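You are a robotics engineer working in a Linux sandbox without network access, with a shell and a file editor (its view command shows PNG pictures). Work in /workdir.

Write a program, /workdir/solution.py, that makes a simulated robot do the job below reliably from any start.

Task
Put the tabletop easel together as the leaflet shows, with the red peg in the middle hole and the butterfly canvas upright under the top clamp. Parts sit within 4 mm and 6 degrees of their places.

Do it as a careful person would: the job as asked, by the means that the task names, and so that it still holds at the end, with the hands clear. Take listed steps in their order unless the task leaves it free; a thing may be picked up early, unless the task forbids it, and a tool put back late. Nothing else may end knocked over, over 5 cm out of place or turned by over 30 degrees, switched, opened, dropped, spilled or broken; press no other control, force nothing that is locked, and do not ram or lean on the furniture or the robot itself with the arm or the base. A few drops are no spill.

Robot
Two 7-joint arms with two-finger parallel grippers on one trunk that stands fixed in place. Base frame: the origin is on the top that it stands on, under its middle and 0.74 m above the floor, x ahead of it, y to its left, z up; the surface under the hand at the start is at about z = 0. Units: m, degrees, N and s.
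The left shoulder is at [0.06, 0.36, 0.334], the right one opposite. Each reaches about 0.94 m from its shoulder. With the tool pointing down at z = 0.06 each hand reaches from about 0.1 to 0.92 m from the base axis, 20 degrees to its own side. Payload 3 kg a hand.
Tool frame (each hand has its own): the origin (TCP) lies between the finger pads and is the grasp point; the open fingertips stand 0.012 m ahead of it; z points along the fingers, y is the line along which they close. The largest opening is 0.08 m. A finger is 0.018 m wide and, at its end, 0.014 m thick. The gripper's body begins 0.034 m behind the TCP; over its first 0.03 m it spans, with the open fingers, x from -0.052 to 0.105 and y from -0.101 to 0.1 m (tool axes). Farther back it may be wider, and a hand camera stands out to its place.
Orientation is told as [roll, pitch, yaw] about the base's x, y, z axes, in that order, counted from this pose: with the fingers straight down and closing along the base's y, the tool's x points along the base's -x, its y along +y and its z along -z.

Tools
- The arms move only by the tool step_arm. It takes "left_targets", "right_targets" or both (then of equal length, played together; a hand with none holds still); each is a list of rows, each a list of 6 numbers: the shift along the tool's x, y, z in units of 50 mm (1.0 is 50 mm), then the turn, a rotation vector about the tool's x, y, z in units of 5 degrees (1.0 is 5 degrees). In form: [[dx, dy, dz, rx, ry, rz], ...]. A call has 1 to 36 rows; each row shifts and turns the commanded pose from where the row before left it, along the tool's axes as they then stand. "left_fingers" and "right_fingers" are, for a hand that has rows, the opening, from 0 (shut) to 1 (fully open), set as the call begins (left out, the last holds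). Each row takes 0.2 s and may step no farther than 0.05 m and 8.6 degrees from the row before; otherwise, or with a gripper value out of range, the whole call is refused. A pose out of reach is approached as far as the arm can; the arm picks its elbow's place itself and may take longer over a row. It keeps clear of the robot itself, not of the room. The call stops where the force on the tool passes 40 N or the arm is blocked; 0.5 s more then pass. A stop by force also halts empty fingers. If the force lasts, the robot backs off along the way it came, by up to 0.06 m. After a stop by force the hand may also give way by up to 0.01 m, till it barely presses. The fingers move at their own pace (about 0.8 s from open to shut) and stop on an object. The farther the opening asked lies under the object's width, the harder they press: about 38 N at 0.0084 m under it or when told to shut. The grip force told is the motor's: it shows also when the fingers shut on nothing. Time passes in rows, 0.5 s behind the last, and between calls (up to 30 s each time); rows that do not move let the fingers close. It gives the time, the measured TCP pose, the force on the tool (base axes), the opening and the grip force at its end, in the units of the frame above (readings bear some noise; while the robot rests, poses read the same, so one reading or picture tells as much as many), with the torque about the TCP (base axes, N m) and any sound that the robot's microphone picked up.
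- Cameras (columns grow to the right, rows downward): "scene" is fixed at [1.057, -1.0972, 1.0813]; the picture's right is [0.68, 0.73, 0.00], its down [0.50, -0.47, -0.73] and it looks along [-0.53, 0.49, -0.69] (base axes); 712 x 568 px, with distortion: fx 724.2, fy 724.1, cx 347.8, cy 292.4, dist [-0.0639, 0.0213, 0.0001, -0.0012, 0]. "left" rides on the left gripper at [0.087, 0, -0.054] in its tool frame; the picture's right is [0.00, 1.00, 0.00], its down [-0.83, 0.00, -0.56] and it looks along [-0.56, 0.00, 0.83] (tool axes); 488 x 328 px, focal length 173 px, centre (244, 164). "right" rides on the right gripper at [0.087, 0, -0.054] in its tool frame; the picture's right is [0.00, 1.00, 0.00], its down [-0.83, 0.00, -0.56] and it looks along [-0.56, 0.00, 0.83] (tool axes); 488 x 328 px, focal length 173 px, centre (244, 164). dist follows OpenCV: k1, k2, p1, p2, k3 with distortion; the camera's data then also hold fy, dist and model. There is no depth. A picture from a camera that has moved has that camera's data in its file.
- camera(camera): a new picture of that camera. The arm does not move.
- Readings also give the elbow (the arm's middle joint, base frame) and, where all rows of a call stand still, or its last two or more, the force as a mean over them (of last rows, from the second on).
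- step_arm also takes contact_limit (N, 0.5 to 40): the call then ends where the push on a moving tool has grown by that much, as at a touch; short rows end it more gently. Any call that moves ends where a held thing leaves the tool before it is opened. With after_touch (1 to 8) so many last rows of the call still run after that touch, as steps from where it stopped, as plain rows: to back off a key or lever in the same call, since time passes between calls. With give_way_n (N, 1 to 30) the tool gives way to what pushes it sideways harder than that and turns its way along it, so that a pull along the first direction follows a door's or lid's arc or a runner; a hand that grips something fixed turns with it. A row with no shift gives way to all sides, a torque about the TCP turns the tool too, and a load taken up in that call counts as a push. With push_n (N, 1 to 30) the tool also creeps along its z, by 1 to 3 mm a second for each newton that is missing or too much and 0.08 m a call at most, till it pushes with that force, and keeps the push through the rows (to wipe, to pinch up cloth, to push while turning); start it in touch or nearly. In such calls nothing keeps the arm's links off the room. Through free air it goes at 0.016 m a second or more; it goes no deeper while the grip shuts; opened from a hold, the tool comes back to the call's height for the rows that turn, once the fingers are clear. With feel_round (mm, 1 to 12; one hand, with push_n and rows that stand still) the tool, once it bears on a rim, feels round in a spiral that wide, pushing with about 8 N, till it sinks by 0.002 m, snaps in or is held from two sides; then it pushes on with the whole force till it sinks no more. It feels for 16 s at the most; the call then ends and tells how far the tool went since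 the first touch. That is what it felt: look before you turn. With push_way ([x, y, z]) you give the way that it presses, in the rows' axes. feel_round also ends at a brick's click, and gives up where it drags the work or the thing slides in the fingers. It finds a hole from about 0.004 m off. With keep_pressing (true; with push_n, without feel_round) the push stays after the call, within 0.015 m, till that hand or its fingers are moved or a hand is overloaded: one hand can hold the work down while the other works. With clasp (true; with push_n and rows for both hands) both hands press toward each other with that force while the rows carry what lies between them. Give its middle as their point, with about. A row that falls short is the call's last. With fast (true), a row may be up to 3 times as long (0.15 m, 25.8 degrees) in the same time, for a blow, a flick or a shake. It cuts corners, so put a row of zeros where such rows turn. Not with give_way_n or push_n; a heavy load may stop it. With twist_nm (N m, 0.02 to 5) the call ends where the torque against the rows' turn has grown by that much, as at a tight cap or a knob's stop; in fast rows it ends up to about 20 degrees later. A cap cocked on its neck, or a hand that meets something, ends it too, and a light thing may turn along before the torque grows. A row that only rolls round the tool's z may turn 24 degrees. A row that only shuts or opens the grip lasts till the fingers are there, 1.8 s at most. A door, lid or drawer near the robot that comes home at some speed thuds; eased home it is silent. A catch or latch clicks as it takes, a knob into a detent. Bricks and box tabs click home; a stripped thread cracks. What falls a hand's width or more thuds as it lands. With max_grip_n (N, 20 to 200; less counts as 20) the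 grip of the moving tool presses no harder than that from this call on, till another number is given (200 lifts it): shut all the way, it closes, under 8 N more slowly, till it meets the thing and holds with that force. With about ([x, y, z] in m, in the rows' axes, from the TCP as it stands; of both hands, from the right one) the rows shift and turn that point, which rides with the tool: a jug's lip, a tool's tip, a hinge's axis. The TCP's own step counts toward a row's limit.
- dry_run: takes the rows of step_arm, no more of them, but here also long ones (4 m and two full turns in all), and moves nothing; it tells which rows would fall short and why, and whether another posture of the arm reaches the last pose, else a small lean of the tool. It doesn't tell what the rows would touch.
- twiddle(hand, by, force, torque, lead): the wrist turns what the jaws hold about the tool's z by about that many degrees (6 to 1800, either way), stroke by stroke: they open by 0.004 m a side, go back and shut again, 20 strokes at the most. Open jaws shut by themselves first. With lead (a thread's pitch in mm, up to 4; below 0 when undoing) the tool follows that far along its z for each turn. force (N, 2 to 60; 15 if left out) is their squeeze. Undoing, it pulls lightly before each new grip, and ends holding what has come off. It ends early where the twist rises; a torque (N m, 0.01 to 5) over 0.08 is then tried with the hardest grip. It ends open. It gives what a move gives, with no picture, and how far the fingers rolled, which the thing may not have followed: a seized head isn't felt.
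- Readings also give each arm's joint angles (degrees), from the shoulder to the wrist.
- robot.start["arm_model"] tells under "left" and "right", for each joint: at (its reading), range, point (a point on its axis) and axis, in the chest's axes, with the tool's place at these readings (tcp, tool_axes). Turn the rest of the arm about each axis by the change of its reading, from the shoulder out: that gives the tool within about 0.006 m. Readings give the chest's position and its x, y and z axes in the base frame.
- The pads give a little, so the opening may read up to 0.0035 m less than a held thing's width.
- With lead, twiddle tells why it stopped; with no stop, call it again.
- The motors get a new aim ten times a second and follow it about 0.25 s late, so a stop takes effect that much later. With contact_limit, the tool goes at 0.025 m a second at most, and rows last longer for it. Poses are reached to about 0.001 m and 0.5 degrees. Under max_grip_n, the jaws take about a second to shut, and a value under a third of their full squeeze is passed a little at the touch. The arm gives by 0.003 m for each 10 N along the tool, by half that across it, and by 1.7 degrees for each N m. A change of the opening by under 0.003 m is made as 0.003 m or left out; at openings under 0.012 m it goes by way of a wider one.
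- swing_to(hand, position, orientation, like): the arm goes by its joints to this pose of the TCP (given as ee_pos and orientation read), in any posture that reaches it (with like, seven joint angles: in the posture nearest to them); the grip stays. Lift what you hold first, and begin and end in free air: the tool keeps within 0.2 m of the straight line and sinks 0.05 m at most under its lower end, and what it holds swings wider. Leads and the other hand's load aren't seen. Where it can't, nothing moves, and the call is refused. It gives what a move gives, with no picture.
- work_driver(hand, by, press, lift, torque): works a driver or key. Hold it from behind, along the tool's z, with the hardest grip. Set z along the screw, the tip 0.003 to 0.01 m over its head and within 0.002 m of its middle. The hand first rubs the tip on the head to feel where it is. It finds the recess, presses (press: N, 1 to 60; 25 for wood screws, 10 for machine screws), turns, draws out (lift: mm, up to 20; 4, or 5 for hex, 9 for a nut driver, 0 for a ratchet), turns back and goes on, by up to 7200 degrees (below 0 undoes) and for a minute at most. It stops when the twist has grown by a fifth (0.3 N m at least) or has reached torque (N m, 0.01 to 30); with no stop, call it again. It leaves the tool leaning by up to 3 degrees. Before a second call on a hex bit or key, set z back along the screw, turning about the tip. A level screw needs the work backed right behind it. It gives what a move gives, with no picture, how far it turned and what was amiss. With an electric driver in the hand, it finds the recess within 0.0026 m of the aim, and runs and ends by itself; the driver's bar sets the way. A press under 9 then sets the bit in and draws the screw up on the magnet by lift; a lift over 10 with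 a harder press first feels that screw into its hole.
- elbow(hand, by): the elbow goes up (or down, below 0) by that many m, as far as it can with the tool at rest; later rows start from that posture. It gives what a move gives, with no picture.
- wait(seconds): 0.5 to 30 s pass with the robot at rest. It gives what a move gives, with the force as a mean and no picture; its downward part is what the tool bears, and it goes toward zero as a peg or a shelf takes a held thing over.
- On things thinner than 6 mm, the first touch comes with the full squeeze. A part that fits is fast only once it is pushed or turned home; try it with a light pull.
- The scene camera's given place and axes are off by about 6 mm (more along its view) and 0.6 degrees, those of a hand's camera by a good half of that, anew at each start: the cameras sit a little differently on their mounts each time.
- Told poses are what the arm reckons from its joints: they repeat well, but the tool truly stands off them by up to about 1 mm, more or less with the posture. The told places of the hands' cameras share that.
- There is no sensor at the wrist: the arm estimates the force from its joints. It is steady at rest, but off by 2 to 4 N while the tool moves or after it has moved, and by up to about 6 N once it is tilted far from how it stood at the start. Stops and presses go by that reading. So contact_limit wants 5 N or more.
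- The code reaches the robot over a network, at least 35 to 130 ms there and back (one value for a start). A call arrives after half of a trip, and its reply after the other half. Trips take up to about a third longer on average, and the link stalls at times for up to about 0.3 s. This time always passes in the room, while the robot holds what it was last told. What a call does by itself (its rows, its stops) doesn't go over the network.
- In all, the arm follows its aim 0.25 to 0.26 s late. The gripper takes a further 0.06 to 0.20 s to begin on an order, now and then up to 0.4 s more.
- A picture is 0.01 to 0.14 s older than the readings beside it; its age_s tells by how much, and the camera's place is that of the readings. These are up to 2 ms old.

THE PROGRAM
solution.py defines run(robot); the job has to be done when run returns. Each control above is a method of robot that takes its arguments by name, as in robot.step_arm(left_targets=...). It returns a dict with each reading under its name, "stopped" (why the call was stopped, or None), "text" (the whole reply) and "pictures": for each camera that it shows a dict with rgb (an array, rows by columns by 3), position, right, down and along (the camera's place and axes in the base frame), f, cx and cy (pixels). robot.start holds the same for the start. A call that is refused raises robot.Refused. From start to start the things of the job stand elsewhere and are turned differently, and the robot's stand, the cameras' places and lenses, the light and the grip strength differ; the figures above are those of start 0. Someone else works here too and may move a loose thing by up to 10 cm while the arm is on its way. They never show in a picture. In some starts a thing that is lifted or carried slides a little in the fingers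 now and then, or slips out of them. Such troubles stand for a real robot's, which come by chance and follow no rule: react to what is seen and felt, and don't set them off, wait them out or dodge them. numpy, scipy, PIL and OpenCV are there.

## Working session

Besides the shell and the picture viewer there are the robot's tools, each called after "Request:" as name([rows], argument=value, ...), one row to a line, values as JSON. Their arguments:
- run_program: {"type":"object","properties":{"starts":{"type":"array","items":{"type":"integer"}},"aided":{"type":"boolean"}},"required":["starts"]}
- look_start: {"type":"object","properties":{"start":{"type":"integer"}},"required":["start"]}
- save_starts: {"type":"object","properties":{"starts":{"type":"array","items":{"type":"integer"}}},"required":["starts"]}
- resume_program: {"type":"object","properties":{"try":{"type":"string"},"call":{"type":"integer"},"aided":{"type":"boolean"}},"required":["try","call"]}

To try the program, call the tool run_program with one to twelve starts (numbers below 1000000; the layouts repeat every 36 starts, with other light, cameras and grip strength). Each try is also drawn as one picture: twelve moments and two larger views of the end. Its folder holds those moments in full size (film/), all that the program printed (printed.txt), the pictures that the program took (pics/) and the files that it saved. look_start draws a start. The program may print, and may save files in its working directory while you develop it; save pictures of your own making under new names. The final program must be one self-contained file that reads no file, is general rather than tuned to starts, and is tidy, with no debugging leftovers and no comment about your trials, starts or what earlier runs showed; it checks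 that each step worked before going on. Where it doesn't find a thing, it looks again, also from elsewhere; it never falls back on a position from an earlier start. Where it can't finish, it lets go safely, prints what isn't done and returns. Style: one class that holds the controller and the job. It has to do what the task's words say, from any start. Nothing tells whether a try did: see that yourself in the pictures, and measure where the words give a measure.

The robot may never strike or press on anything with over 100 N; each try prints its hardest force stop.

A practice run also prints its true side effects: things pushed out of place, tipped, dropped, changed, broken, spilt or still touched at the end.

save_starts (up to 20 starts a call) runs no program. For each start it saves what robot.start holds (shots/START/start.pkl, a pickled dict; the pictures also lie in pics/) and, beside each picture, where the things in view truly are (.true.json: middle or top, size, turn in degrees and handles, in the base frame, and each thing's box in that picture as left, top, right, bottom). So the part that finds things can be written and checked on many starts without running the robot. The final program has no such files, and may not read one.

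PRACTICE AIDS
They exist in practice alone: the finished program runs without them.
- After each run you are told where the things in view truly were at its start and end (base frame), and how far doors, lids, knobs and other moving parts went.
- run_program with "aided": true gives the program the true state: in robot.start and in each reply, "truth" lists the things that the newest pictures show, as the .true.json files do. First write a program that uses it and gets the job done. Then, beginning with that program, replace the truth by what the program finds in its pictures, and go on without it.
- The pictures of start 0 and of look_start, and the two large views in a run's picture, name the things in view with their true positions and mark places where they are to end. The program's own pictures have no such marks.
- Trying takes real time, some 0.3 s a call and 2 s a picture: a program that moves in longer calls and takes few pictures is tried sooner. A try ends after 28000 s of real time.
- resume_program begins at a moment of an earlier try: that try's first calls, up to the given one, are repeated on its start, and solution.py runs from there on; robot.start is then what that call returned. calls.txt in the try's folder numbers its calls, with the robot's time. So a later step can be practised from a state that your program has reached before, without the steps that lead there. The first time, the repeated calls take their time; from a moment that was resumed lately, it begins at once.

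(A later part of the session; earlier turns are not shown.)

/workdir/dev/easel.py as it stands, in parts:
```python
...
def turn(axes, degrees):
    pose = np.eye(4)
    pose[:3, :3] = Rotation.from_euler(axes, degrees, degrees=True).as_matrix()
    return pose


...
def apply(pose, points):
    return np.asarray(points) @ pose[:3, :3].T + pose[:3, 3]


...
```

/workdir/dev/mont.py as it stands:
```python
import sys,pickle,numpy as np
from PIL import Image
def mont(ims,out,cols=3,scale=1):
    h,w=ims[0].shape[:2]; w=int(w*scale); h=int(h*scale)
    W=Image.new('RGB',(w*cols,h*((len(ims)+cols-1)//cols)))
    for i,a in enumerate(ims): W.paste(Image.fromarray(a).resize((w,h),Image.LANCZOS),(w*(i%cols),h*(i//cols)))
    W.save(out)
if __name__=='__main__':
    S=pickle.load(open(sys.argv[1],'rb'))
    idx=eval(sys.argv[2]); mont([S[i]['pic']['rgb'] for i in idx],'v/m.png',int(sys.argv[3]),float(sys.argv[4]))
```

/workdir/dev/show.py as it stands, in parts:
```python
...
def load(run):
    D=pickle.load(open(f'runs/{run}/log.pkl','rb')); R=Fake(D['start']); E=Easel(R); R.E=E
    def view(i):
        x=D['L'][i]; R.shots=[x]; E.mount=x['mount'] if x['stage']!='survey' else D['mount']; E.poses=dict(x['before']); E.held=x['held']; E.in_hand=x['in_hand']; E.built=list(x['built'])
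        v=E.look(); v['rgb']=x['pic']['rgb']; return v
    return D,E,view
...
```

```bash
cd /workdir && cat dev/job.py && cat dev/log.py && cat dev/mk.sh && cat dev/show.py
```

```text
    # ---- Keeping track

    def find(self, name, near):
        """Looks for a thing from above, first round a place and then over the whole table."""
        self.poses.pop(name, None)
        views = []
        close = [((np.clip(near[0], 350, 480), near[1] + side * 50, 330), -side * 45, 15) for side in (-1, 1)]
        for outlooks in (close, OUTLOOKS):
            for outlook in outlooks:
                self.travel(self.outlook(*outlook))
                views.append(self.look())
            if self.search(views, name, TABLE_TOP):
                return
        raise RuntimeError(f'the {name} is not to be found')

    def measure_load(self, view):
        """Measures how the held part sits in the fingers, where it may have slid."""
        name, options = self.held, []
        slides = [(x, 0, z, 0, pitch, 0) for x, z, pitch in np.r_[[(0, 0, 0)], np.diag((5, 5, 6)), -np.diag((5, 5, 6))]]
        for bonus, slack, slide in [(0.08, GRIPPED, np.zeros(6))] + [(0, SLIPPED, slide) for slide in slides]:
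            poses, support = self.fit([view], [({name: self.tool @ twist(slide) @ self.in_hand}, self.tool, slack)])
            options.append((support[name] + bonus, poses[name]))
        self.probe(f'load {np.round([o[0] for o in options], 2).tolist()}')
        self.poses[name] = max(options, key=lambda option: option[0])[1]
        self.probe(f'slid {untwist(inv(self.tool) @ self.poses[name] @ inv(self.in_hand))}')
        self.in_hand = inv(self.tool) @ self.poses[name]

    def measure_easel(self, views):
        """Measures where the easel stands and how its mast leans, and tells whether it is still about there."""
        easel = {part: self.poses[part] for part in self.built}
        poses, support = self.fit(views, [(easel, easel['foot'], (4, 4, 0.5, 0.1, 0.1, 2))])
        if max(support['foot'], support.get('mast', 0) - 0.2) < 0.35:
            return False
        self.poses.update(poses)
        if 'mast' in easel:
            upper = {part: poses[part] for part in self.built[1:]}
            self.poses.update(self.fit(views, [(upper, poses['foot'] @ SOCKET @ move(z=-20), (0.5, 0.5, 1, 1, 1, 1))], (4, 2.5, 1.5))[0])
        return True

    def misplacement(self, name):
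        """How far a part is from its place on its host, as a share of what is allowed."""
        host, place = PLACES[name]
        off = inv(self.poses[host] @ place) @ self.poses[name]
        axis = 1 if name == 'peg' else 2
        angle = np.degrees(np.arccos(min(off[axis, axis], 1))) if name in ('peg', 'mast') else norm(untwist(off)[3:])
        return max(norm(apply(off, MIDDLES[name]) - MIDDLES[name]) / 4, angle / 6)

    # ---- The job

    def take(self, name):
        """Grips a part and lifts it, looking again on the way down in case it has been moved."""
        grip, width, opening, posture = self.plan_grasp(name)
        self.jaws(opening)
        self.travel(move(z=HOVER) @ self.poses[name] @ grip, posture)
        views, group = [], self.lying(name, self.poses[name])
        for rise in (25, 0, None):
            views.append(self.look())
            poses, support = self.fit(views[-1:], [self.lying(name, self.poses[name])])
            shift = norm(apply(poses[name], MIDDLES[name]) - apply(self.poses[name], MIDDLES[name]))
            if support[name] < 0.33 or shift > (4 if len(views) > 1 else 8):
                self.poses.pop(name)
                raise RuntimeError(f'the {name} is not where it was')
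            self.poses.update(self.fit(views, [group])[0])
            if rise is not None and self.slide(move(z=rise) @ self.poses[name] @ grip, 4, touch=7):
                raise RuntimeError(f'the fingers met something on their way to the {name}')
        self.jaws(0)
        if not -4.5 < self.opening - width < 2:
            raise RuntimeError(f'the fingers did not close on the {name}')
        off = untwist(inv(self.poses[name] @ grip) @ views[-1]['tool']) * (1, 0, 1, 0, 1, 0)
        self.held, self.held_width, self.in_hand = name, self.opening, inv(grip @ twist(off))
        if self.slide(move(z=20 if name == 'foot' else HOVER) @ self.aim, 10):
            raise RuntimeError(f'the {name} does not come free')

    def carry(self, pose, step, touch=None, about=(0, 0, 0)):
        """Moves the held part to a pose, and tells whether it was stopped."""
        return self.slide(pose @ inv(self.in_hand), step, touch, apply(self.in_hand, about))

    def held_point(self, frame, point=(0, 0, 0)):
        """Where a point of the held part is in a frame."""
        return apply(inv(frame) @ self.tool @ self.in_hand, point)

    def lower(self, goal, heights, leeway=3):
        """Lowers the held part along its axis through heights over its goal, and tells whether it came down all the way."""
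        for height, step in heights:
            for _ in range(3):
                stopped = self.carry(goal @ move(z=height), step, 5)
                self.probe(f'lower {height} {self.held_point(goal)} {stopped}')
                if stopped and self.held_point(goal)[2] < leeway:
                    return True
                if not stopped:
                    break
            else:
                return False
        return True

    def tip_in(self, goal, lean):
        """Sets the leaning mast's low corner into the socket, draws it into the socket's corner and rights it there."""
        corner, inset = (*lean * CORNER, 0), (5, 7.5, 3)[self.setbacks % 3]
        self.carry(self.leaning(goal, lean, LEAN, inset, 10), 1.5, 5)
        depth = SOCKET_DEPTH - self.held_point(goal, corner)[2] - 0.3
        self.probe(f'depth {depth:.1f}')
        self.carry(self.leaning(goal, lean, LEAN, inset - 9, depth), 1.5)
        self.carry(self.leaning(goal, lean, 0, inset - 9, depth), 8, about=corner)
        return (not self.carry(self.leaning(goal, lean, 0, inset - 8, depth + 10), 1.5, 6)
                and self.lower(self.leaning(goal, lean, 0, inset - 6.5, SOCKET_DEPTH), ((6, 4), (-6, 1.5)), 5))

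    def plug_in(self, goal):
        """Pushes the peg in. The easel gives way to a peg that misses the hole, so it has to be seen to stay put."""
        spiral = 0.6 * np.sqrt(self.setbacks) * np.exp(2.4j * self.setbacks)
        goal = move(*self.poses['mast'][:3, :3] @ (spiral.imag, 0, -0.5 - spiral.real)) @ goal
        easel = {part: self.poses[part] for part in self.built}
        self.carry(goal @ move(y=-24), 2)
        self.probe(f"tip {self.held_point(easel['mast'] @ PLACES['peg'][1], (0, 20, 0))}")
        for short in (11, 0.5):
            self.carry(goal @ move(y=-short), 1.5, 7)
            poses, support = self.fit([self.look()], [(easel, goal, (6, 6, 6, 4, 4, 4))], (8, 6, 4, 2.5, 1.5))
            tip = self.held_point(poses['mast'] @ PLACES['peg'][1], (0, 20, 0))
            self.probe(f'tip {tip}')
            if support['foot'] < 0.35 or tip[1] < 20 - short - 3.5:
                return False
        return True

    def put(self, name):
        """Brings the held part to its place, and lets go only once it is there."""
        cost, index, posture = self.plan_placing(name, inv(self.in_hand), self.held_width)
        if np.isinf(cost):
            raise RuntimeError(f'the {name} cannot reach its place as it is held')
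        self.travel(self.approach(name, *self.goals(name)[index][1:], inv(self.in_hand))[0] @ inv(self.in_hand), posture)
        view = self.look()
        self.measure_load(view)
        if self.built and not self.measure_easel([view]):
            raise RuntimeError('the easel is not where it was')
        _, goal, lean = self.goals(name)[index]
        entry = self.approach(name, goal, lean, inv(self.in_hand))[1]
        if self.carry(entry, 10, 8):
            raise RuntimeError(f'the {name} met something on its way')
        rise = (inv(goal) @ entry)[2, 3]
        if name == 'mast':
            seated = self.tip_in(goal, lean)
        elif name == 'peg':
            seated = self.plug_in(goal)
        elif name == 'foot':
            seated = self.lower(goal, [(-3, 1.5)], rise)
        else:
            seated = self.lower(goal, [(rise - 12, 1.5), (5, 5), (-2.5, 1.5)][2 * (name == 'canvas'):])
        if not seated:
            axis = -goal[:3, 1] if name == 'peg' else goal[:3, 2]
            self.slide(move(*axis * (axis @ (entry - self.tool @ self.in_hand)[:3, 3] + 5)) @ self.aim, 4)
            raise RuntimeError(f'the {name} did not go into its place')
        self.poses[name] = self.tool @ self.in_hand
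        self.let_go()
        self.check(name, goal)

    def let_go(self):
        self.held = None
        self.jaws(self.opening + 14)
        self.slide(self.aim @ move(z=-HOVER), 10)

    def check(self, name, goal):
        """Looks whether the part just put down sits in its place."""
        view = self.look()
        if self.built:
            self.measure_easel([view])
        poses, support = self.fit([view], [({name: self.poses[name]}, self.poses[name], FLAT if name == 'foot' else (3, 3, 3, 1, 1, 1))])
        self.poses.update(poses)
        self.built.append(name)
        if name != 'foot':
            self.probe(f'misplacement {self.misplacement(name):.2f}')

    def probe(self, text):
        pass

    def prepare(self):
        self.swing('left', move(550, 170, 550) @ DOWN, (22, 0, 0, 85, 0, 95, 22))
        self.survey()

    def build(self):
        for name in STEPS[len(self.built):]:
            for self.setbacks in range(7):
                try:
                    if name not in self.poses:
                        self.find(name, self.tool[:3, 3])
                    if not self.held:
                        self.take(name)
                    self.put(name)
                    break
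                except RuntimeError as trouble:
                    print(trouble)
                    self.probe('entry')
                    if 'not to be found' in str(trouble) or 'cannot' in str(trouble):
                        return
                    if not self.held:
                        self.poses.pop(name, None)
                        self.jaws(self.opening + 10)
                        self.slide(move(z=HOVER) @ self.aim)
            else:
                return

    def run(self):
        self.prepare()
        self.build()


def run(robot):
    Easel(robot).run()


import pickle, time, traceback, sys, copy
np.set_printoptions(suppress=True, linewidth=200, precision=1)
STATE = ('poses', 'built', 'held', 'in_hand', 'held_width', 'mount', 'aim', 'home', 'doubt', 'station')
class Proxy:
    def __init__(s, robot, start): s._r, s.start, s.n, s.last = robot, start, 0, start
    def __getattr__(s, k):
        f = getattr(s._r, k)
        if k == 'Refused': return f
        def g(**a):
            s.n += 1; s.last = f(**a); return s.last
        return g
class Logged(Easel):
    def __init__(s, robot):
        s.L = []; s.notes = []; s.snaps = {}; s.reply = robot.start; s.stage = 'start'; s.t0 = time.process_time()
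        super().__init__(robot)
    def note(s, *a):
        s.notes.append(f'[{s.robot.n} {s.stage}] ' + ' '.join(map(str, a)))
    def read(s, reply):
        s.reply = reply; super().read(reply)
        if reply.get('stopped'): s.note('STOP', reply['stopped'][:75].replace('stopped in ', '').replace('(right hand)', ''), reply['right_wrist_force'], 'w', round(s.opening, 1), reply['right_finger_force'], 'at', s.tool[:3, 3].round(), 't', reply['clock'])
        t = reply.get('text', '')
        for line in t.split('\n'):
            if 'sound' in line.lower() or 'heard' in line.lower(): s.note('SOUND', line)
    def look(s):
        v = super().look(); got = s.robot.last
        v['id'] = len(s.L)
        s.L.append(dict(pic=got['pictures']['right'], truth=got.get('truth'), stage=s.stage, tool=s.tool, opening=s.opening, mount=s.mount, before=dict(s.poses), held=s.held, in_hand=s.in_hand, built=list(s.built), call=s.robot.n,
                        read={k: x for k, x in s.reply.items() if k not in ('pictures', 'arm_model', 'truth')}))
        return v
    def fit(s, views, groups, *a, **k):
        poses, sup = super().fit(views, groups, *a, **k)
        if s.stage != 'survey' and not s.stage.startswith('search') and not s.stage.startswith('measure_load'):
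            s.L[views[-1]['id']].setdefault('after', {}).update(poses)
            s.note('fit v', [v['id'] for v in views], *[' '.join(f'{n} {sup[n]:.2f}' for n in g[0]) + f' {untwist(inv(g[1]) @ poses[n] @ inv(g[0][n]) @ g[1])}' for g in groups for n in list(g[0])[:1]])
        return poses, sup
    def slide(s, goal, *a, **k):
        r = super().slide(goal, *a, **k)
        s.note('slide', 'err', untwist(inv(s.aim) @ s.tool), 'F', s.reply['right_wrist_force'], 'w', round(s.opening, 1), 'q', s.joints.round().astype(int), 'STOPPED' if r else '')
        return r
    def swing(s, hand, pose, posture):
        super().swing(hand, pose, posture)
        if hand == 'right' and np.abs(s.joints - posture).max() > 15: s.note('swing off', np.round(posture), s.joints.round())
    def probe(s, text):
        s.note('PROBE', text)
        if text == 'entry': s.look()
    def plan_grasp(s, name):
        r = super().plan_grasp(name); s.note('grip', untwist(r[0]).round(), r[1], r[2], r[3].round()); return r
    def rel(s):
        return {n: untwist(inv(s.poses[h] @ P) @ s.poses[n]) for n, (h, P) in PLACES.items() if n in s.built and n in s.poses and h in s.poses}
def _wrap(m):
    def f(s, *a, **k):
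        old, s.stage = s.stage, m + (' ' + a[0] if a and isinstance(a[0], str) else '')
        if m in ('take', 'put', 'find', 'inspect'):
            s.snaps[s.robot.n] = copy.deepcopy({k: getattr(s, k) for k in STATE if hasattr(s, k)}); s.note('BEGIN')
        try: return getattr(Easel, m)(s, *a, **k)
        except RuntimeError as e:
            if not hasattr(e, 'seen'): e.seen = 1; s.note('TROUBLE', e)
            raise
        finally:
            if m == 'measure_load' and s.held: s.L[-1].setdefault('after', {})[s.held] = s.poses[s.held]
            if m == 'check' and a: s.note('rel', s.rel().get(a[0]))
            if m == 'survey': s.note('mount', untwist(s.mount).round(2))
            s.stage = old
    if hasattr(Easel, m): setattr(Logged, m, f)
for _m in ('survey', 'find', 'search', 'take', 'put', 'measure_load', 'check', 'inspect'): _wrap(_m)
def run(robot):
    if RESUME:
        D = pickle.load(open(f'/workdir/runs/{RESUME[0]}/log.pkl', 'rb'))
        E = Logged(Proxy(robot, D['start'])); E.robot.n = RESUME[1]
        E.read(robot.start); E.__dict__.update(D['snaps'][RESUME[1]]); E.prepare = lambda: None
    else:
        E = Logged(Proxy(robot, robot.start))
    try: E.run()
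    except Exception: print(traceback.format_exc()[-600:])
    finally:
        pickle.dump(dict(L=E.L, poses=E.poses, mount=E.mount, snaps=E.snaps, start=E.robot.start), open('log.pkl', 'wb'))
        open('notes.txt', 'w').write('\n'.join(E.notes) + '\n')
        print('built', len(E.built), 'cpu', round(time.process_time() - E.t0))
#!/bin/bash
# usage: mk.sh [run call]
cd /workdir; cat dev/core.py dev/job.py > dev/easel.py
cat dev/easel.py dev/log.py > solution.py
if [ -n "$1" ]; then echo "RESUME = ('$1', $2)" >> solution.py; else echo "RESUME = None" >> solution.py; fi
python3 -m py_compile solution.py && python3 -m pyflakes dev/easel.py 2>/dev/null; true
from off import *
from mont import mont
def load(run):
    D=pickle.load(open(f'runs/{run}/log.pkl','rb')); R=Fake(D['start']); E=Easel(R); R.E=E
    def view(i):
        x=D['L'][i]; R.shots=[x]; E.mount=x['mount'] if x['stage']!='survey' else D['mount']; E.poses=dict(x['before']); E.held=x['held']; E.in_hand=x['in_hand']; E.built=list(x['built'])
        v=E.look(); v['rgb']=x['pic']['rgb']; return v
    return D,E,view
def draw(E,v,poses,scale=2):
    im=cv2.resize(v['rgb'],None,fx=scale,fy=scale,interpolation=cv2.INTER_CUBIC)
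    if not poses: return im
    boxes=np.concatenate([T@SHAPES[n] for n,T in poses.items()])
    for n,T in poses.items():
        e=E.visible(v,n,T,boxes)
        if len(e):
            for u,w in np.round((E.project(v,apply(T,e[:,0]))[0]+.5)*scale-.5).astype(int): im[w:w+1+(scale>2),u:u+2]=(0,0,255)
    return im
if __name__=='__main__':
    D,E,view=load(sys.argv[1]); ims=[]; sc=float(sys.argv[4]); crop=eval(sys.argv[5]) if len(sys.argv)>5 else None
    for i in eval(sys.argv[2]):
        v=view(i); x=D['L'][i]; P={**x['before'],**({x['held']:x['tool']@x['in_hand']} if x['held'] else {}),**x.get('after',{})}; P.pop('leaflet',None)
        im=draw(E,v,P,sc)
        if crop: im=im[int(crop[2]*sc):int(crop[3]*sc),int(crop[0]*sc):int(crop[1]*sc)]
        im=np.ascontiguousarray(im); cv2.putText(im,f"{i} {x['stage']}",(4,16),0,.55,(255,0,0),2); ims.append(im)
    mont(ims,'v/m.png',int(sys.argv[3]),1)
```

```bash
cd /workdir && sed -n 296,452p dev/core.py
```

```text
            best = max(best, ((gaps / wanted).min(), stops), key=lambda option: option[0])
            if best[0] >= 1 - trial / 150:
                return best[1]
        raise RuntimeError('no clear way was found')

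    def travel(self, pose, posture=None):
        """Rises to open air, swings the arm over and comes down to the pose."""
        obstacles = self.obstacles()
        if posture is None:
            cost, posture = self.posture([pose], obstacles)
            if np.isinf(cost):
                raise RuntimeError('a pose is out of reach')
        raised, above = self.open_air(self.aim, obstacles), self.open_air(pose, obstacles)
        if raised[2, 3] > self.aim[2, 3] + 1:
            self.slide(raised)
        stops = self.route(np.array([self.joints, self.inverse(above, posture[None])[0][0]]), obstacles)
        for a, b in zip(stops, stops[1:]):
            for stop in np.linspace(a, b, int(np.abs(b - a).max() / 50) + 2)[1:]:
                self.swing('right', self.forward(stop[None])[0][0], stop)
        if above[2, 3] > pose[2, 3] + 1 and self.slide(pose, touch=8):
            raise RuntimeError('the hand met something on its way down')

    # ---- Sight

    @staticmethod
    def outline(name):
        """Points along a thing's outer edges, each with the normals of the two faces that meet there."""
        def spoke(k):
            return np.array([np.cos(k * np.pi / 12), 0, np.sin(k * np.pi / 12)])

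        def rim(radius, y, z, face, sense=1):
            return [(radius * spoke(k) + (0, y, z), face * Y, sense * spoke(k)) for k in range(24)]

        if name == 'peg':
            sides = [((8.5 if y < 0 else 3.75) * spoke(k) + y * Y, spoke(k - 0.5), spoke(k + 0.5))
                     for k in range(24) for y in np.arange(-16.5, 16, 1.5)]
            return np.array(rim(8.5, -17.5, 0, -1) + rim(8.5, 0, 0, 1) + rim(2.6, 20, 0, 1)[::3] + sides)
        found, unit = [], inv(SHAPES[name])
        for box, axis, s, t in itertools.product(SHAPES[name], range(3), (-1, 1), (-1, 1)):
            u, v, w = box[:3, axis], s * box[:3, (axis + 1) % 3], t * box[:3, (axis + 2) % 3]
            count = int(norm(u)) + 1
            points = box[:3, 3] + v + w + np.outer((2 * np.arange(count) + 1) / count - 1, u)
            v, w = v / norm(v), w / norm(w)
            for side in (v - w, w - v, v + w):
                local = (points + 0.2 * side) @ unit[:, :3, :3].transpose(0, 2, 1) + unit[:, None, :3, 3]
                points = points[~(np.abs(local) <= 1).all(2).any(0)]
            found += [(point, v, w) for point in points]
        if name == 'mast':
            for z, side in itertools.product(HOLES, (-1, 1)):
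                found += rim(4, 8 * side, z, side, -1)
        return np.array(found)

    @staticmethod
    def hidden(boxes, points, eye):
        unit = inv(boxes)
        spin, length = unit[:, :3, :3].transpose(0, 2, 1), norm(eye - points, axis=1)
        start, way = points @ spin + unit[:, None, :3, 3], (eye - points) / length[:, None] @ spin + 1e-12
        enter, leave = ((-np.sign(way) - start) / way).max(2), ((np.sign(way) - start) / way).min(2)
        return (np.minimum(leave, length) - np.maximum(enter, 0) > 0.4).any(0)

    def look(self):
        picture = self.robot.camera(camera='right')['pictures']['right']
        hand = np.r_[HAND, self.fingers(self.opening - 2, self.opening + 4)]
        return {'image': cv2.GaussianBlur(picture['rgb'].astype(np.float32), (0, 0), 0.6), 'tool': self.tool,
                'f': picture['f'], 'centre': np.array([picture['cx'], picture['cy']]) - 0.5,
                'hand': self.tool @ move(1.5, 0, 1.5) @ hand}

    def project(self, view, points):
        """Pixels, places in the camera's frame, and which points are in the picture."""
        local = apply(inv(view['tool'] @ self.mount), points)
        pixels = local[:, :2] / np.maximum(local[:, 2:], 1) * view['f'] + view['centre']
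        return pixels, local, (local[:, 2] > 20) & (np.abs(pixels - view['centre']) < view['centre'] - 4).all(1)

    @staticmethod
    def colours(view, pixels):
        return cv2.remap(view['image'], pixels.astype(np.float32), None, cv2.INTER_LINEAR, borderMode=cv2.BORDER_REPLICATE)

    def visible(self, view, name, pose, boxes):
        edges, eye = self.edges[name], (view['tool'] @ self.mount)[:3, 3]
        points, normals = apply(pose, edges[:, 0]), edges[:, 1:] @ pose[:3, :3].T
        facing = np.einsum('nij,nj->ni', normals, eye - points) > 0
        sharp = (normals[:, 0] * normals[:, 1]).sum(1) < 0.5
        _, local, inside = self.project(view, points)
        stride = 1 if name == 'peg' else np.clip(local[:, 2] // 120, 1, 3)
        keep = inside & facing.any(1) & (sharp | ~facing.all(1)) & (np.arange(len(points)) % stride == 0)
        keep[keep] = ~self.hidden(np.r_[boxes, view['hand']], points[keep], eye)
        return edges[keep]

    def match(self, view, pose, edges, reach):
        """For each edge point the nearest clear edge in the picture: its pixel, its outward normal and a weight."""
        points = apply(pose, edges[:, 0])
        pixels = self.project(view, points)[0]
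        along = self.project(view, points + np.cross(edges[:, 1], edges[:, 2]) @ pose[:3, :3].T)[0] - pixels
        along /= norm(along, axis=1, keepdims=True) + 1e-9
        across, steps = along[:, ::-1] * (1, -1), np.arange(-reach - 1, reach + 1.1, 0.5)
        outward = self.project(view, points + (edges[:, 1] + edges[:, 2]) @ pose[:3, :3].T)[0] - pixels
        across *= np.where((across * outward).sum(1, keepdims=True) < 0, -1, 1)
        line = pixels[:, None] + steps[:, None] * across[:, None]
        profile = sum(self.colours(view, line + k * along[:, None]) for k in (-1, 0, 1)) / 3
        contrast = 200 * norm(profile[:, 3:-1] - profile[:, 1:-3], axis=2) / (profile[:, 2:-2].mean(2) + 60)
        slope = norm(profile[:, 2:] ** 1.5 - profile[:, :-2] ** 1.5, axis=2)
        left, middle, right, steps = slope[:, :-2], slope[:, 1:-1], slope[:, 2:], steps[2:-2]
        merit = ((middle >= left) & (middle > right)) * np.minimum(contrast, 25) * np.exp(-1.4 * (steps / reach) ** 2)
        pick = np.arange(len(points)), merit.argmax(1)
        shift = steps[pick[1]] + 0.25 * (left - right)[pick] / np.minimum((left - 2 * middle + right)[pick], -1e-6)
        weight = np.clip((contrast[pick] - 4) / 12, 0, 1) * (merit[pick] > 0)
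        return pixels + (shift * (weight > 0))[:, None] * across, across, weight

    def fit(self, views, groups, reaches=(6, 4, 2.5, 1.5), calibrate=False):
        """Fits things to the edges in the pictures, and with calibrate also the camera's seat on the hand.

        A group moves as one: it is a dict of guessed poses, a frame, and its slack in that frame.
        Returns the poses and, for each, the share of its visible edges that the pictures bear out.
        """
        poses = {name: pose for group in groups for name, pose in group[0].items()}
        slack = np.concatenate([group[2] for group in groups] + [(4, 4, 8, 1, 1, 1) if calibrate else [1e-4] * 6])
        state, mount = np.zeros(len(slack)), self.mount
        for reach in reaches:
            boxes = np.concatenate([pose @ SHAPES[name] for name, pose in {**self.poses, **poses}.items()
                                    if name != 'board' or name in poses])
            pairs = []
            for k, (members, frame, _) in enumerate(groups):
                for name, view in itertools.product(members, views):
                    edges = self.visible(view, name, poses[name], boxes)
                    if len(edges):
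                        pairs.append((slice(6 * k, 6 * k + 6), frame, name, view, edges[:, 0],
                                      *self.match(view, poses[name], edges, reach)))
            for _ in range(3):
                matrix, vector = np.diag(slack ** -2.0), -state / slack ** 2
                support = {name: np.array([0.0, 10.0]) for name in poses}
                for own, frame, name, view, points, found, across, weight in pairs:
                    pixels, local, _ = self.project(view, apply(poses[name], points))
                    error = ((found - pixels) * across).sum(1)
                    pull = np.c_[across, -(across * local[:, :2]).sum(1) / local[:, 2]] * view['f'] / local[:, 2:]
                    to_frame = inv(frame) @ view['tool'] @ self.mount
                    push, lever = pull @ to_frame[:3, :3].T, apply(to_frame, local) - state[own][:3]
                    jacobian = np.zeros((len(points), len(state)))
                    jacobian[:, own] = np.c_[push, np.radians(np.cross(lever, push))]
                    jacobian[:, -6:] = -np.c_[pull, np.radians(np.cross(local, pull))]
                    trust = weight / (1 + (4 * error / reach) ** 2)
                    # Blur makes a thing look a little fatter or thinner; that must not count as distance.
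                    swell = trust @ jacobian / (trust.sum() + SWELL)
                    matrix += jacobian.T @ (trust[:, None] * (jacobian - swell))
                    vector += (jacobian - swell).T @ (trust * error)
                    support[name] += weight @ np.exp(-0.5 * (error / 0.6) ** 2), len(points)
                state += np.linalg.solve(matrix, vector)
                if calibrate:
                    self.mount = mount @ twist(state[-6:])
                for k, (members, frame, _) in enumerate(groups):
                    for name, pose in members.items():
                        poses[name] = frame @ twist(state[6 * k:6 * k + 6]) @ inv(frame) @ pose
        return poses, {name: borne / count for name, (borne, count) in support.items()}

    @staticmethod
    def lying(name, pose):
        """The group for a thing that lies on the table."""
        slack = LOOSE if name in ('ledge', 'clamp') else LEVEL if name == 'canvas' else FLAT
```

```bash
cd /workdir && ls runs | tail -20; grep -n "peg" runs/015_start40/notes.txt | cut -c1-220 | head -80; cat dev/t8.py; cat dev/t7.py; cat dev/off.py
```

```text
007_start40
007_start41
007_start42
007_start43
007_start44
007_start45
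007_start46
007_start47
008_start37
009_start37
010_start38
011_start38
012_start38
012_start39
013_start39
014_start39
015_start40
015_start41
015_start42
015_start43
60:[70 take peg] BEGIN
61:[70 take peg] grip [   0.  -18.    8. -116.  116.   21.] 17 39 [  20.   20.   22.  135.    6.   43. -149.]
62:[76 take peg] fit v [16] peg 0.57 [-0.8  0.6  0.4  0.  -0.  -2.7]
63:[76 take peg] fit v [16] peg 0.57 [-0.8  0.6  0.4  0.  -0.  -2.7]
64:[77 take peg] slide err [ 0.2 -0.1 -0.2  0.1 -0.  -0.2] F [2.4, -0.8, -0.1] w 37.8 q [  25   24   17  134    9   38 -150] 
65:[78 take peg] fit v [17] peg 0.66 [ 3.3  0.   1.3  0.  -0.   1.4]
66:[78 take peg] fit v [16, 17] peg 0.64 [-0.2  0.6  0.9  0.  -0.  -2.4]
67:[79 take peg] slide err [ 0.1 -0.4 -0.   0.1 -0.  -0. ] F [0.4, -0.2, 0.8] w 37.8 q [  26   28   16  134    8   36 -150] 
68:[80 take peg] fit v [18] peg 0.73 [ 5.1  0.3  0.9  0.  -0.   1. ]
69:[80 take peg] TROUBLE the peg is not where it was
72:[83 find peg] BEGIN
73:[91 take peg] BEGIN
74:[91 take peg] grip [   0.  -18.    8. -116.  116.   21.] 17 39 [  27.   18.   15.  136.   14.   42. -148.]
75:[99 take peg] fit v [22] peg 0.58 [ 1.3  0.9  0.4  0.  -0.   3.7]
76:[99 take peg] fit v [22] peg 0.58 [ 1.3  0.9  0.4  0.  -0.   3.7]
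77:[100 take peg] slide err [-0.1 -0.3  0.2 -0.1 -0.1  0. ] F [0.7, -0.3, -1.4] w 38.8 q [  30   24   13  134   12   39 -151] 
78:[101 take peg] fit v [23] peg 0.69 [ 2.3  0.1  1.1  0.  -0.   2.1]
79:[101 take peg] fit v [22, 23] peg 0.66 [ 2.3  1.   1.1  0.  -0.   4.9]
80:[102 take peg] slide err [-0.5 -0.2  0.2 -0.  -0.1  0.2] F [1.6, -0.1, -1.1] w 38.8 q [  30   28   12  133   11   36 -152] 
81:[103 take peg] fit v [24] peg 0.74 [ 4.3  0.5  0.5  0.  -0.   0.2]
82:[103 take peg] TROUBLE the peg is not where it was
85:[106 find peg] BEGIN
86:[114 take peg] BEGIN
87:[114 take peg] grip [   0.  -18.    8. -116.  116.   21.] 17 39 [  20.   19.   22.  136.    7.   43. -148.]
88:[122 take peg] fit v [28] peg 0.53 [ 1.3  1.5  0.6 -0.  -0.  -0.2]
89:[122 take peg] fit v [28] peg 0.53 [ 1.3  1.5  0.6 -0.  -0.  -0.2]
90:[123 take peg] slide err [-0.8  0.2 -0.4 -0.1 -0.  -0.1] F [1.2, -0.4, -0.3] w 38.8 q [  26   24   16  135    9   39 -150] 
91:[124 take peg] fit v [29] peg 0.66 [ 2.7  0.4  1.3 -0.  -0.  -0.4]
92:[124 take peg] fit v [28, 29] peg 0.63 [ 2.2  1.4  1.3  0.  -0.   0.3]
93:[125 take peg] slide err [-0.2  0.1 -0.2  0.  -0.   0.2] F [0.3, -0.1, 0.5] w 38.8 q [  26   28   15  133    8   36 -150] 
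94:[126 take peg] fit v [30] peg 0.64 [ 0.1  0.6  0.1 -0.  -0.  -0.1]
95:[126 take peg] fit v [28, 29, 30] peg 0.63 [ 2.1  1.9  1.3  0.  -0.  -0.5]
96:[128 take peg] slide err [ 0.1  0.1 -0.6 -0.1 -0.  -0.1] F [1.2, -1.2, -3.1] w 16.4 q [  25   19   17  135   10   44 -150] 
97:[128 put peg] BEGIN
100:[135 put peg] fit v [31] foot 0.66 mast 0.84 [ 2.1  1.1 -0.1 -0.   0.1 -0.4]
101:[135 put peg] fit v [31] mast 0.91 [ 0.3 -0.   0.2 -0.6  0.2  0.5]
102:[136 put peg] slide err [ 0.3  0.2 -0.   0.   0.2  0. ] F [3.2, 1.2, -0.9] w 16.4 q [-15  19 -16 132 -40  69  59] 
103:[137 put peg] slide err [ 0.7 -0.4 -0.   0.   0.2 -0. ] F [1.9, 4.4, -0.5] w 16.4 q [-16  20 -16 131 -40  69  59] 
104:[137 put peg] PROBE tip [-0.  -5.  -0.4]
105:[138 put peg] slide err [ 0.5 -0.4 -1.3  0.  -0.3  0. ] F [2.2, 7.0, -0.4] w 16.4 q [-16  21 -17 130 -41  68  58] 
106:[139 put peg] fit v [32] foot 0.25 mast 0.30 [ 0.7 -3.9  2.9  2.5 -0.6 -2.6]
107:[139 put peg] PROBE tip [ 0.2 11.5 -2.1]
108:[140 put peg] slide err [-0.1 -0.1  0.4  0.  -0.1 -0.1] F [2.6, -0.5, -2.5] w 16.4 q [-15  18 -16 133 -41  69  60] 
109:[140 put peg] TROUBLE the peg did not go into its place
111:[141 put peg] BEGIN
112:[142 put peg] slide err [-0.1  0.2  0.1  0.  -0.  -0.1] F [1.7, 1.8, -2.3] w 16.4 q [-14  13 -17 133 -40  74  57] 
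115:[144 put peg] fit v [34] foot 0.44 mast 0.58 [-1.4 -1.7  0.9 -0.1 -0.1  0.5]
116:[144 put peg] fit v [34] mast 0.83 [-0.5  0.7  1.8 -1.7  0.9 -0.3]
117:[145 put peg] slide err [ 0.2 -0.3 -0.2  0.1 -0.  -0. ] F [2.8, -0.6, -1.6] w 16.4 q [-18  15 -13 137 -49  64  63] 
118:[146 put peg] slide err [ 0.  -0.3  0.   0.1  0.  -0.1] F [0.7, 1.0, -1.8] w 16.4 q [-18  16 -13 136 -50  64  63] 
119:[146 put peg] PROBE tip [ 1.1 -4.  -0.8]
120:[147 put peg] slide err [ 0.1 -0.9 -0.8  0.   0.1  0.1] F [-0.2, 3.5, 2.5] w 16.4 q [-19  17 -14 134 -50  63  62] 
121:[148 put peg] fit v [35] foot 0.29 mast 0.16 [ 2.  -1.2  3.9 -2.7 -0.4  0.2]
122:[148 put peg] PROBE tip [ 2.7  9.7 -3.1]
123:[149 put peg] slide err [ 0.   0.   0.2 -0.1  0.  -0.1] F [2.5, -0.1, -1.9] w 16.4 q [-18  14 -13 138 -49  64  63] 
124:[149 put peg] TROUBLE the peg did not go into its place
126:[150 put peg] BEGIN
127:[151 put peg] slide err [ 0.2 -0.3  0.1 -0.1  0.1 -0.1] F [4.2, -1.1, -3.3] w 16.4 q [-17   8 -13 138 -48  68  60] 
130:[153 put peg] fit v [37] foot 0.36 mast 0.69 [-0.4  3.4 -0.3 -0.  -0.2  0.2]
131:[153 put peg] fit v [37] mast 0.81 [ 0.4  0.2 -0.  -1.4  0.2 -0.1]
132:[154 put peg] slide err [ 0.4 -0.2 -0.  -0.1 -0.2 -0. ] F [1.7, -0.3, -1.7] w 16.4 q [-25   9 -12 141 -46  52  63] 
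133:[155 put peg] slide err [ 0.1  0.2 -0.2 -0.1 -0.2 -0. ] F [3.0, 0.9, -2.3] w 16.4 q [-25  10 -12 140 -46  51  63] 
134:[155 put peg] PROBE tip [-0.8 -4.2  0.7]
135:[156 put peg] slide err [ 0.1 -0.3 -0.8  0.1 -0.  -0. ] F [2.0, 4.6, 1.0] w 16.4 q [-26  12 -13 138 -46  51  62] 
136:[157 put peg] fit v [38] foot 0.25 mast 0.18 [ 0.4 -2.6  2.7  0.8 -0.6 -1.9]
137:[157 put peg] PROBE tip [ 0.8 10.9 -1. ]
138:[158 put peg] slide err [ 0.1  0.   0.   0.1  0.  -0.1] F [3.4, -2.0, -2.6] w 16.4 q [-25   8 -12 142 -46  52  63] 
139:[158 put peg] TROUBLE the peg did not go into its place
141:[159 put peg] BEGIN
142:[160 put peg] slide err [-0.2  0.1  0.4  0.1  0.1 -0.1] F [2.3, -0.2, -4.4] w 16.4 q [-24   4 -12 142 -44  56  60] 
145:[162 put peg] fit v [40] foot 0.31 mast 0.68 [-2.8  3.9 -0.1 -0.1 -0.1 -1.7]
146:[162 put peg] fit v [40] mast 0.79 [-0.4  0.3  0.5 -0.9  0.4 -0.3]
147:[163 put peg] slide err [ 0.4  0.  -0.1  0.1 -0.1 -0.1] F [4.4, 1.9, -2.2] w 16.4 q [-24  10 -12 140 -44  53  62] 
148:[164 put peg] slide err [ 0.2 -0.   0.1  0.2  0.1  0.1] F [4.3, -1.2, -2.0] w 16.4 q [-25  11 -13 138 -44  52  62] 
149:[164 put peg] PROBE tip [-0.3 -4.2 -1.8]
150:[165 put peg] slide err [-0.1 -0.3 -0.6 -0.1  0.  -0.2] F [0.9, 2.8, 0.2] w 16.4 q [-26  13 -13 137 -44  51  61] 
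151:[166 put peg] fit v [41] foot 0.36 mast 0.34 [ 2.5  2.9  3.7 -2.8 -0.3  1.5]
152:[166 put peg] PROBE tip [-0.7  6.  -4.9]
153:[167 put peg] slide err [ 0.6 -0.3 -0.9 -0.1  0.  -0.1] F [1.1, 4.9, 0.1] w 16.4 q [-26  14 -14 136 -44  51  60] 
154:[168 put peg] fit v [42] foot 0.19 mast 0.22 [ 1.6 -3.6  5.1 -1.2 -0.8 -1.4]
import pickle,sys,numpy as np,re
for run in sys.argv[1:]:
    D=pickle.load(open(f'runs/{run}/log.pkl','rb')); N=open(f'runs/{run}/notes.txt').read().split('\n'); prev=None; print(run)
    for i,x in enumerate(D['L']):
        if x['stage']=='put peg':
            t={a['name']:a for a in x['truth']}['easel foot']; c=np.r_[np.multiply(t['centre'],1000),t['yaw'],t['tilt']]
            n=[l for l in N if l.startswith(f"[{x['call']} ") and ('tip' in l or 'slid ' in l or 'fit' in l and 'foot' in l)]
            before=[l for l in N if l.startswith(f"[{x['call']-2} ") and 'tip' in l]
            print('  ',i,(c-prev).round().astype(int) if prev is not None else '',*[re.sub(r'\s+',' ',re.sub(r'^\[.*?\] (PROBE|fit v \[\d+\])','',l)) for l in before+n]); prev=c
from show import *
np.set_printoptions(precision=1)
sets=[('012_start38',),('012_start39',),('015_start40',),('015_start41',),('015_start42',),('015_start43',)]
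for SW in (1e9,1):
  easel.SWELL=SW; print('swell',SW)
  for (run,) in sets:
    D,E,view=load(run); L=D['L']
    ids=[i for i,x in enumerate(L) if x['stage']=='take peg'][-3:]
    vs=[view(i) for i in ids]; T=L[ids[0]]['before']['peg'].copy(); T[2,3]=14.8; E.poses['peg']=T
    out=[]
    for sub in (vs[:1],vs[:2],vs):
        P,s=E.fit(sub,[({'peg':T},move(*T[:3,3]),(10,10,1.5,.2,.2,8))]); out.append(untwist(inv(T)@P['peg'])[[0,1,2,5]])
    i=[i for i,x in enumerate(L) if x['held']=='peg'][0]; v=view(i)
    H=inv(vs[-1]['tool'])@P['peg']; H=twist((0,-apply(H,(0,-12,0))[1],0,0,0,0))@H
    Q,q=E.fit([v],[({'peg':v['tool']@H},v['tool'],(1,1,1,.2,.2,.2))])
    print(run[-2:],round(s['peg'],2),*out,'held',round(q['peg'],2),untwist(inv(v['tool']@H)@Q['peg']), 'truth',err('peg',P['peg'],L[ids[0]]['truth']))
import sys,pickle,time,json; sys.path.insert(0,'/workdir/dev')
import easel
from easel import *
np.set_printoptions(suppress=True,linewidth=200,precision=1)
NAMES = {'foot': 'easel foot', 'mast': 'easel mast', 'peg': 'ledge peg', 'ledge': 'canvas ledge', 'canvas': 'butterfly canvas', 'clamp': 'top clamp', 'board': 'easel parts board', 'leaflet': 'easel leaflet'}
MID = {'foot': (0, 0, 35), 'mast': (0, 0, 145), 'peg': (0, 1, 0), 'ledge': (0, -8.5, 12.5), 'canvas': (0, 0, 65), 'clamp': (0, -8.5, 5.5), 'board': (0, 0, 10), 'leaflet': (0, 0, 133)}
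def err(name, pose, truth):
    t = [x for x in truth if x['name'] == NAMES[name]]
    if not t: return np.full(4, np.nan)
    yaw = np.degrees(np.arctan2(pose[1, 0], pose[0, 0]))
    return np.r_[apply(pose, np.array(MID[name])) - np.multiply(t[0]['centre'], 1000), (yaw - t[0]['yaw'] + 180) % 360 - 180]
class Fake:
    def __init__(s,start,shots=()): s.start=start; s.shots=list(shots)
    def camera(s,camera):
        x=s.shots.pop(0); s.E.read(x['read']); return dict(pictures={'right':x['pic']})
def surveyed(path):
    D=pickle.load(open(path,'rb')); R=Fake(D['start'],D['shots']); E=Easel(R); R.E=E
    E.travel=lambda *a,**k:None
    look=E.look
    E.survey(); del E.travel
    return E,sum([x['truth'] or [] for x in D['shots']],[])
if __name__=='__main__':
    out={}
    for s in range(36,48):
        t=time.time(); E,truth=surveyed(f'runs/007_start{s}/survey.pkl')
        print(s,round(time.time()-t,1),*[f'{n[:3]}{err(n,T,truth).round()}' for n,T in E.poses.items()])
        out[s]=E.poses
    pickle.dump(out,open('dev/poses.pkl','wb'))
```

```bash
cd /workdir && python3 dev/show.py 015_start40 "[30,31,32,33]" 2 2.6 "(110,380,90,300)" && python3 - <<'E'
import pickle
for r in (40,41,42,43):
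    D=pickle.load(open(f'/workdir/runs/015_start{r}/log.pkl','rb'))
    for x in D['L']:
        if x['stage'] in('take peg','put peg'):
            t=[a for a in x['truth'] if a['name']=='ledge peg']
            print(r,x['stage'],t and (t[0]['centre'],t[0]['size'],t[0]['yaw'],t[0].get('tilt')))
            if x['stage']=='put peg': break
E
```

```text
40 take peg ([0.355, -0.038, 0.015], [0.017, 0.017, 0.038], 93.0, 90)
40 take peg ([0.355, -0.038, 0.015], [0.017, 0.017, 0.038], 93.0, 90)
40 take peg ([0.355, -0.038, 0.015], [0.017, 0.017, 0.038], 93.0, 90)
40 take peg ([0.355, -0.038, 0.015], [0.017, 0.017, 0.038], 93.0, 90)
40 take peg ([0.355, -0.038, 0.015], [0.017, 0.017, 0.038], 93.0, 90)
40 take peg ([0.355, -0.038, 0.015], [0.017, 0.017, 0.038], 93.0, 90)
40 take peg ([0.355, -0.038, 0.015], [0.017, 0.017, 0.038], 93.0, 90)
40 take peg ([0.355, -0.038, 0.015], [0.017, 0.017, 0.038], 93.0, 90)
40 take peg ([0.355, -0.038, 0.015], [0.017, 0.017, 0.038], 93.0, 90)
40 put peg ([0.395, -0.678, 0.157], [0.017, 0.017, 0.038], -152.0, 76)
41 take peg ([0.301, -0.087, 0.015], [0.017, 0.017, 0.038], 93.0, 90)
41 take peg ([0.301, -0.087, 0.015], [0.017, 0.017, 0.038], 93.0, 90)
41 take peg ([0.301, -0.087, 0.015], [0.017, 0.017, 0.038], 93.0, 90)
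41 put peg ([0.34, -0.675, 0.158], [0.017, 0.017, 0.038], -155.0, 79)
42 take peg ([0.388, -0.095, 0.015], [0.017, 0.017, 0.038], 85.0, 90)
42 take peg ([0.388, -0.095, 0.015], [0.017, 0.017, 0.038], 85.0, 90)
42 take peg ([0.388, -0.095, 0.015], [0.017, 0.017, 0.038], 85.0, 90)
42 take peg ([0.388, -0.095, 0.015], [0.017, 0.017, 0.038], 85.0, 90)
42 take peg ([0.388, -0.095, 0.015], [0.017, 0.017, 0.038], 85.0, 90)
42 take peg ([0.388, -0.095, 0.015], [0.017, 0.017, 0.038], 85.0, 90)
42 put peg ([0.412, -0.676, 0.157], [0.017, 0.017, 0.038], -153.0, 78)
43 take peg ([0.412, -0.131, 0.015], [0.017, 0.017, 0.038], 88.0, 90)
43 take peg ([0.412, -0.131, 0.015], [0.017, 0.017, 0.038], 88.0, 90)
43 take peg ([0.412, -0.131, 0.015], [0.017, 0.017, 0.038], 88.0, 90)
43 take peg ([0.412, -0.132, 0.015], [0.017, 0.017, 0.038], 88.0, 90)
43 take peg ([0.412, -0.132, 0.015], [0.017, 0.017, 0.038], 88.0, 90)
43 take peg ([0.412, -0.132, 0.015], [0.017, 0.017, 0.038], 88.0, 90)
43 put peg ([0.442, -0.675, 0.159], [0.017, 0.017, 0.038], -153.0, 77)
```

View /workdir/v/m.png

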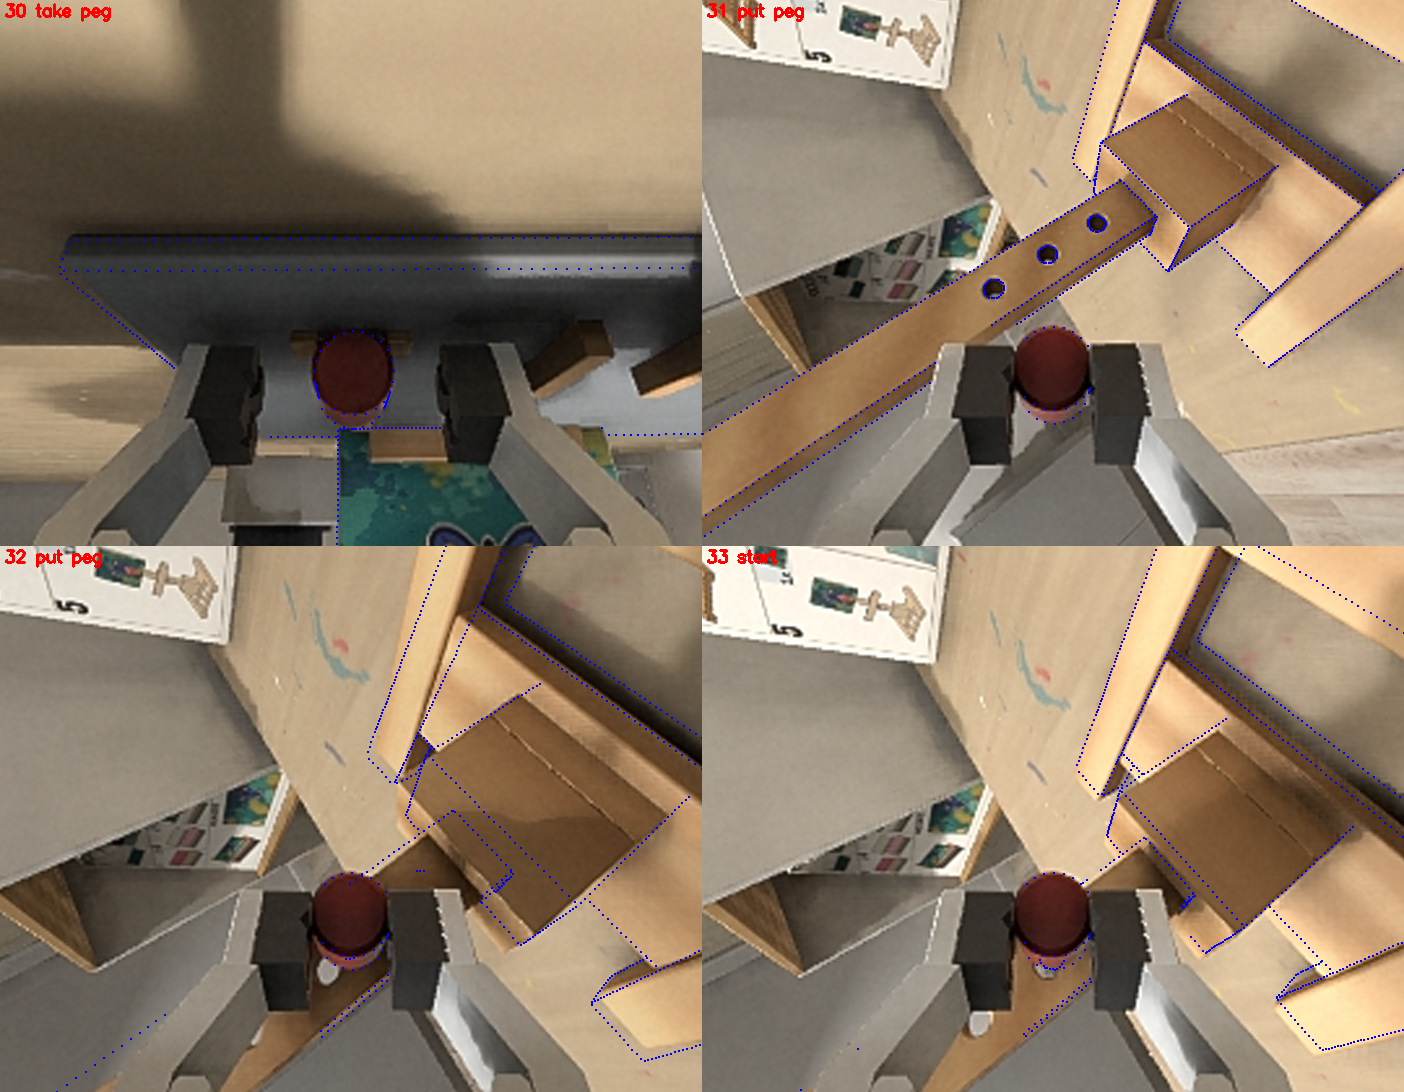

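```bash
cd /workdir && cat > dev/t9.py <<'E'
from show import *
np.set_printoptions(precision=1)
for run in sys.argv[1:]:
    D=pickle.load(open(f'runs/{run}/log.pkl','rb')); out=[]
    for x in D['L']:
        t=[a for a in x['truth'] or [] if a['name']=='ledge peg']
        if x['held']=='peg' and t:
            T=x['tool']@x['in_hand']; c=apply(inv(x['tool']),np.multiply(t[0]['centre'],1000))
            N=x['tool']@inv(E0) if 0 else None
            nominal=x['tool']@turn('y',20)@np.array([[0,-1,0,0],[-1,0,0,0],[0,0,-1,0],[0,0,0,1.]])
            g=apply(turn('y',-20),c)
            out.append(np.r_[g, apply(turn('y',-20)@x['in_hand'],(0,1,0)), t[0]['tilt']-np.degrees(np.arccos(abs(nominal[2,1]))), t[0]['tilt']-np.degrees(np.arccos(abs(T[2,1])))])
    if out:
        out=np.array(out); print(run,len(out),'true centre',out[:,:3].mean(0),out[:,:3].std(0),'est first',out[0,3:6],'est later',out[min(1,len(out)-1),3:6],'tilt-nominal',out[:,6].mean().round(1),out[:,6].std().round(1),'tilt-est',out[1:,7].mean().round(1))
E
python3 dev/t9.py 012_start38 012_start39 015_start40 015_start41 015_start42 015_start43; grep -n "take peg\] BEGIN\|put peg\] BEGIN" runs/015_start4[0-3]/notes.txt | awk -F: '{print $1,$3}' | awk '!s[$1 $3]++'; grep -h "mount" runs/015_start4[0-3]/notes.txt
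```

```text
012_start38 3 true centre [-20.   -0.7   7.7] [0.2 0.3 0.2] est first [-18.5   0.    7.2] est later [-18.4  -0.1   6.6] tilt-nominal -0.6 0.1 tilt-est -0.4
012_start39 5 true centre [-18.6   0.1   8.9] [0.3 0.3 0.2] est first [-19.    0.    7.7] est later [-18.6  -0.3   7.7] tilt-nominal 0.0 0.0 tilt-est 0.3
015_start40 16 true centre [-21.4  -0.3   8.2] [0.8 0.3 2.6] est first [-18.9   0.    8.3] est later [-18.6  -0.8   9.3] tilt-nominal 7.5 7.8 tilt-est 14.1
015_start41 16 true centre [-19.6  -0.2   9.6] [0.3 0.2 0.1] est first [-18.    0.    8.4] est later [-16.9  -0.2  11.2] tilt-nominal 1.2 0.3 tilt-est 8.9
015_start42 15 true centre [-20.6  -0.4   9.3] [0.4 0.3 0.3] est first [-19.5   0.    8.1] est later [-19.7  -0.3  12.1] tilt-nominal 1.4 0.6 tilt-est 11.3
015_start43 18 true centre [-19.7   0.2   7.9] [0.3 0.3 0.7] est first [-18.5   0.    7.6] est later [-17.7  -0.3  10.7] tilt-nominal 2.6 1.8 tilt-est 10.6
runs/015_start40/notes.txt [70 take peg] BEGIN
runs/015_start40/notes.txt [128 put peg] BEGIN
runs/015_start41/notes.txt [75 take peg] BEGIN
runs/015_start41/notes.txt [87 put peg] BEGIN
runs/015_start42/notes.txt [65 take peg] BEGIN
runs/015_start42/notes.txt [98 put peg] BEGIN
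runs/015_start43/notes.txt [67 take peg] BEGIN
runs/015_start43/notes.txt [101 put peg] BEGIN
[18 survey] mount [ 87.5  -1.2 -49.1 -27.1 -26.9  87.5]
[18 survey] mount [ 84.6  -2.4 -49.6 -26.9 -26.9  87.1]
[18 survey] mount [ 84.3   4.1 -54.6 -26.8 -26.3  87.3]
[18 survey] mount [ 86.9  -4.  -51.4 -26.8 -26.8  86.8]
```

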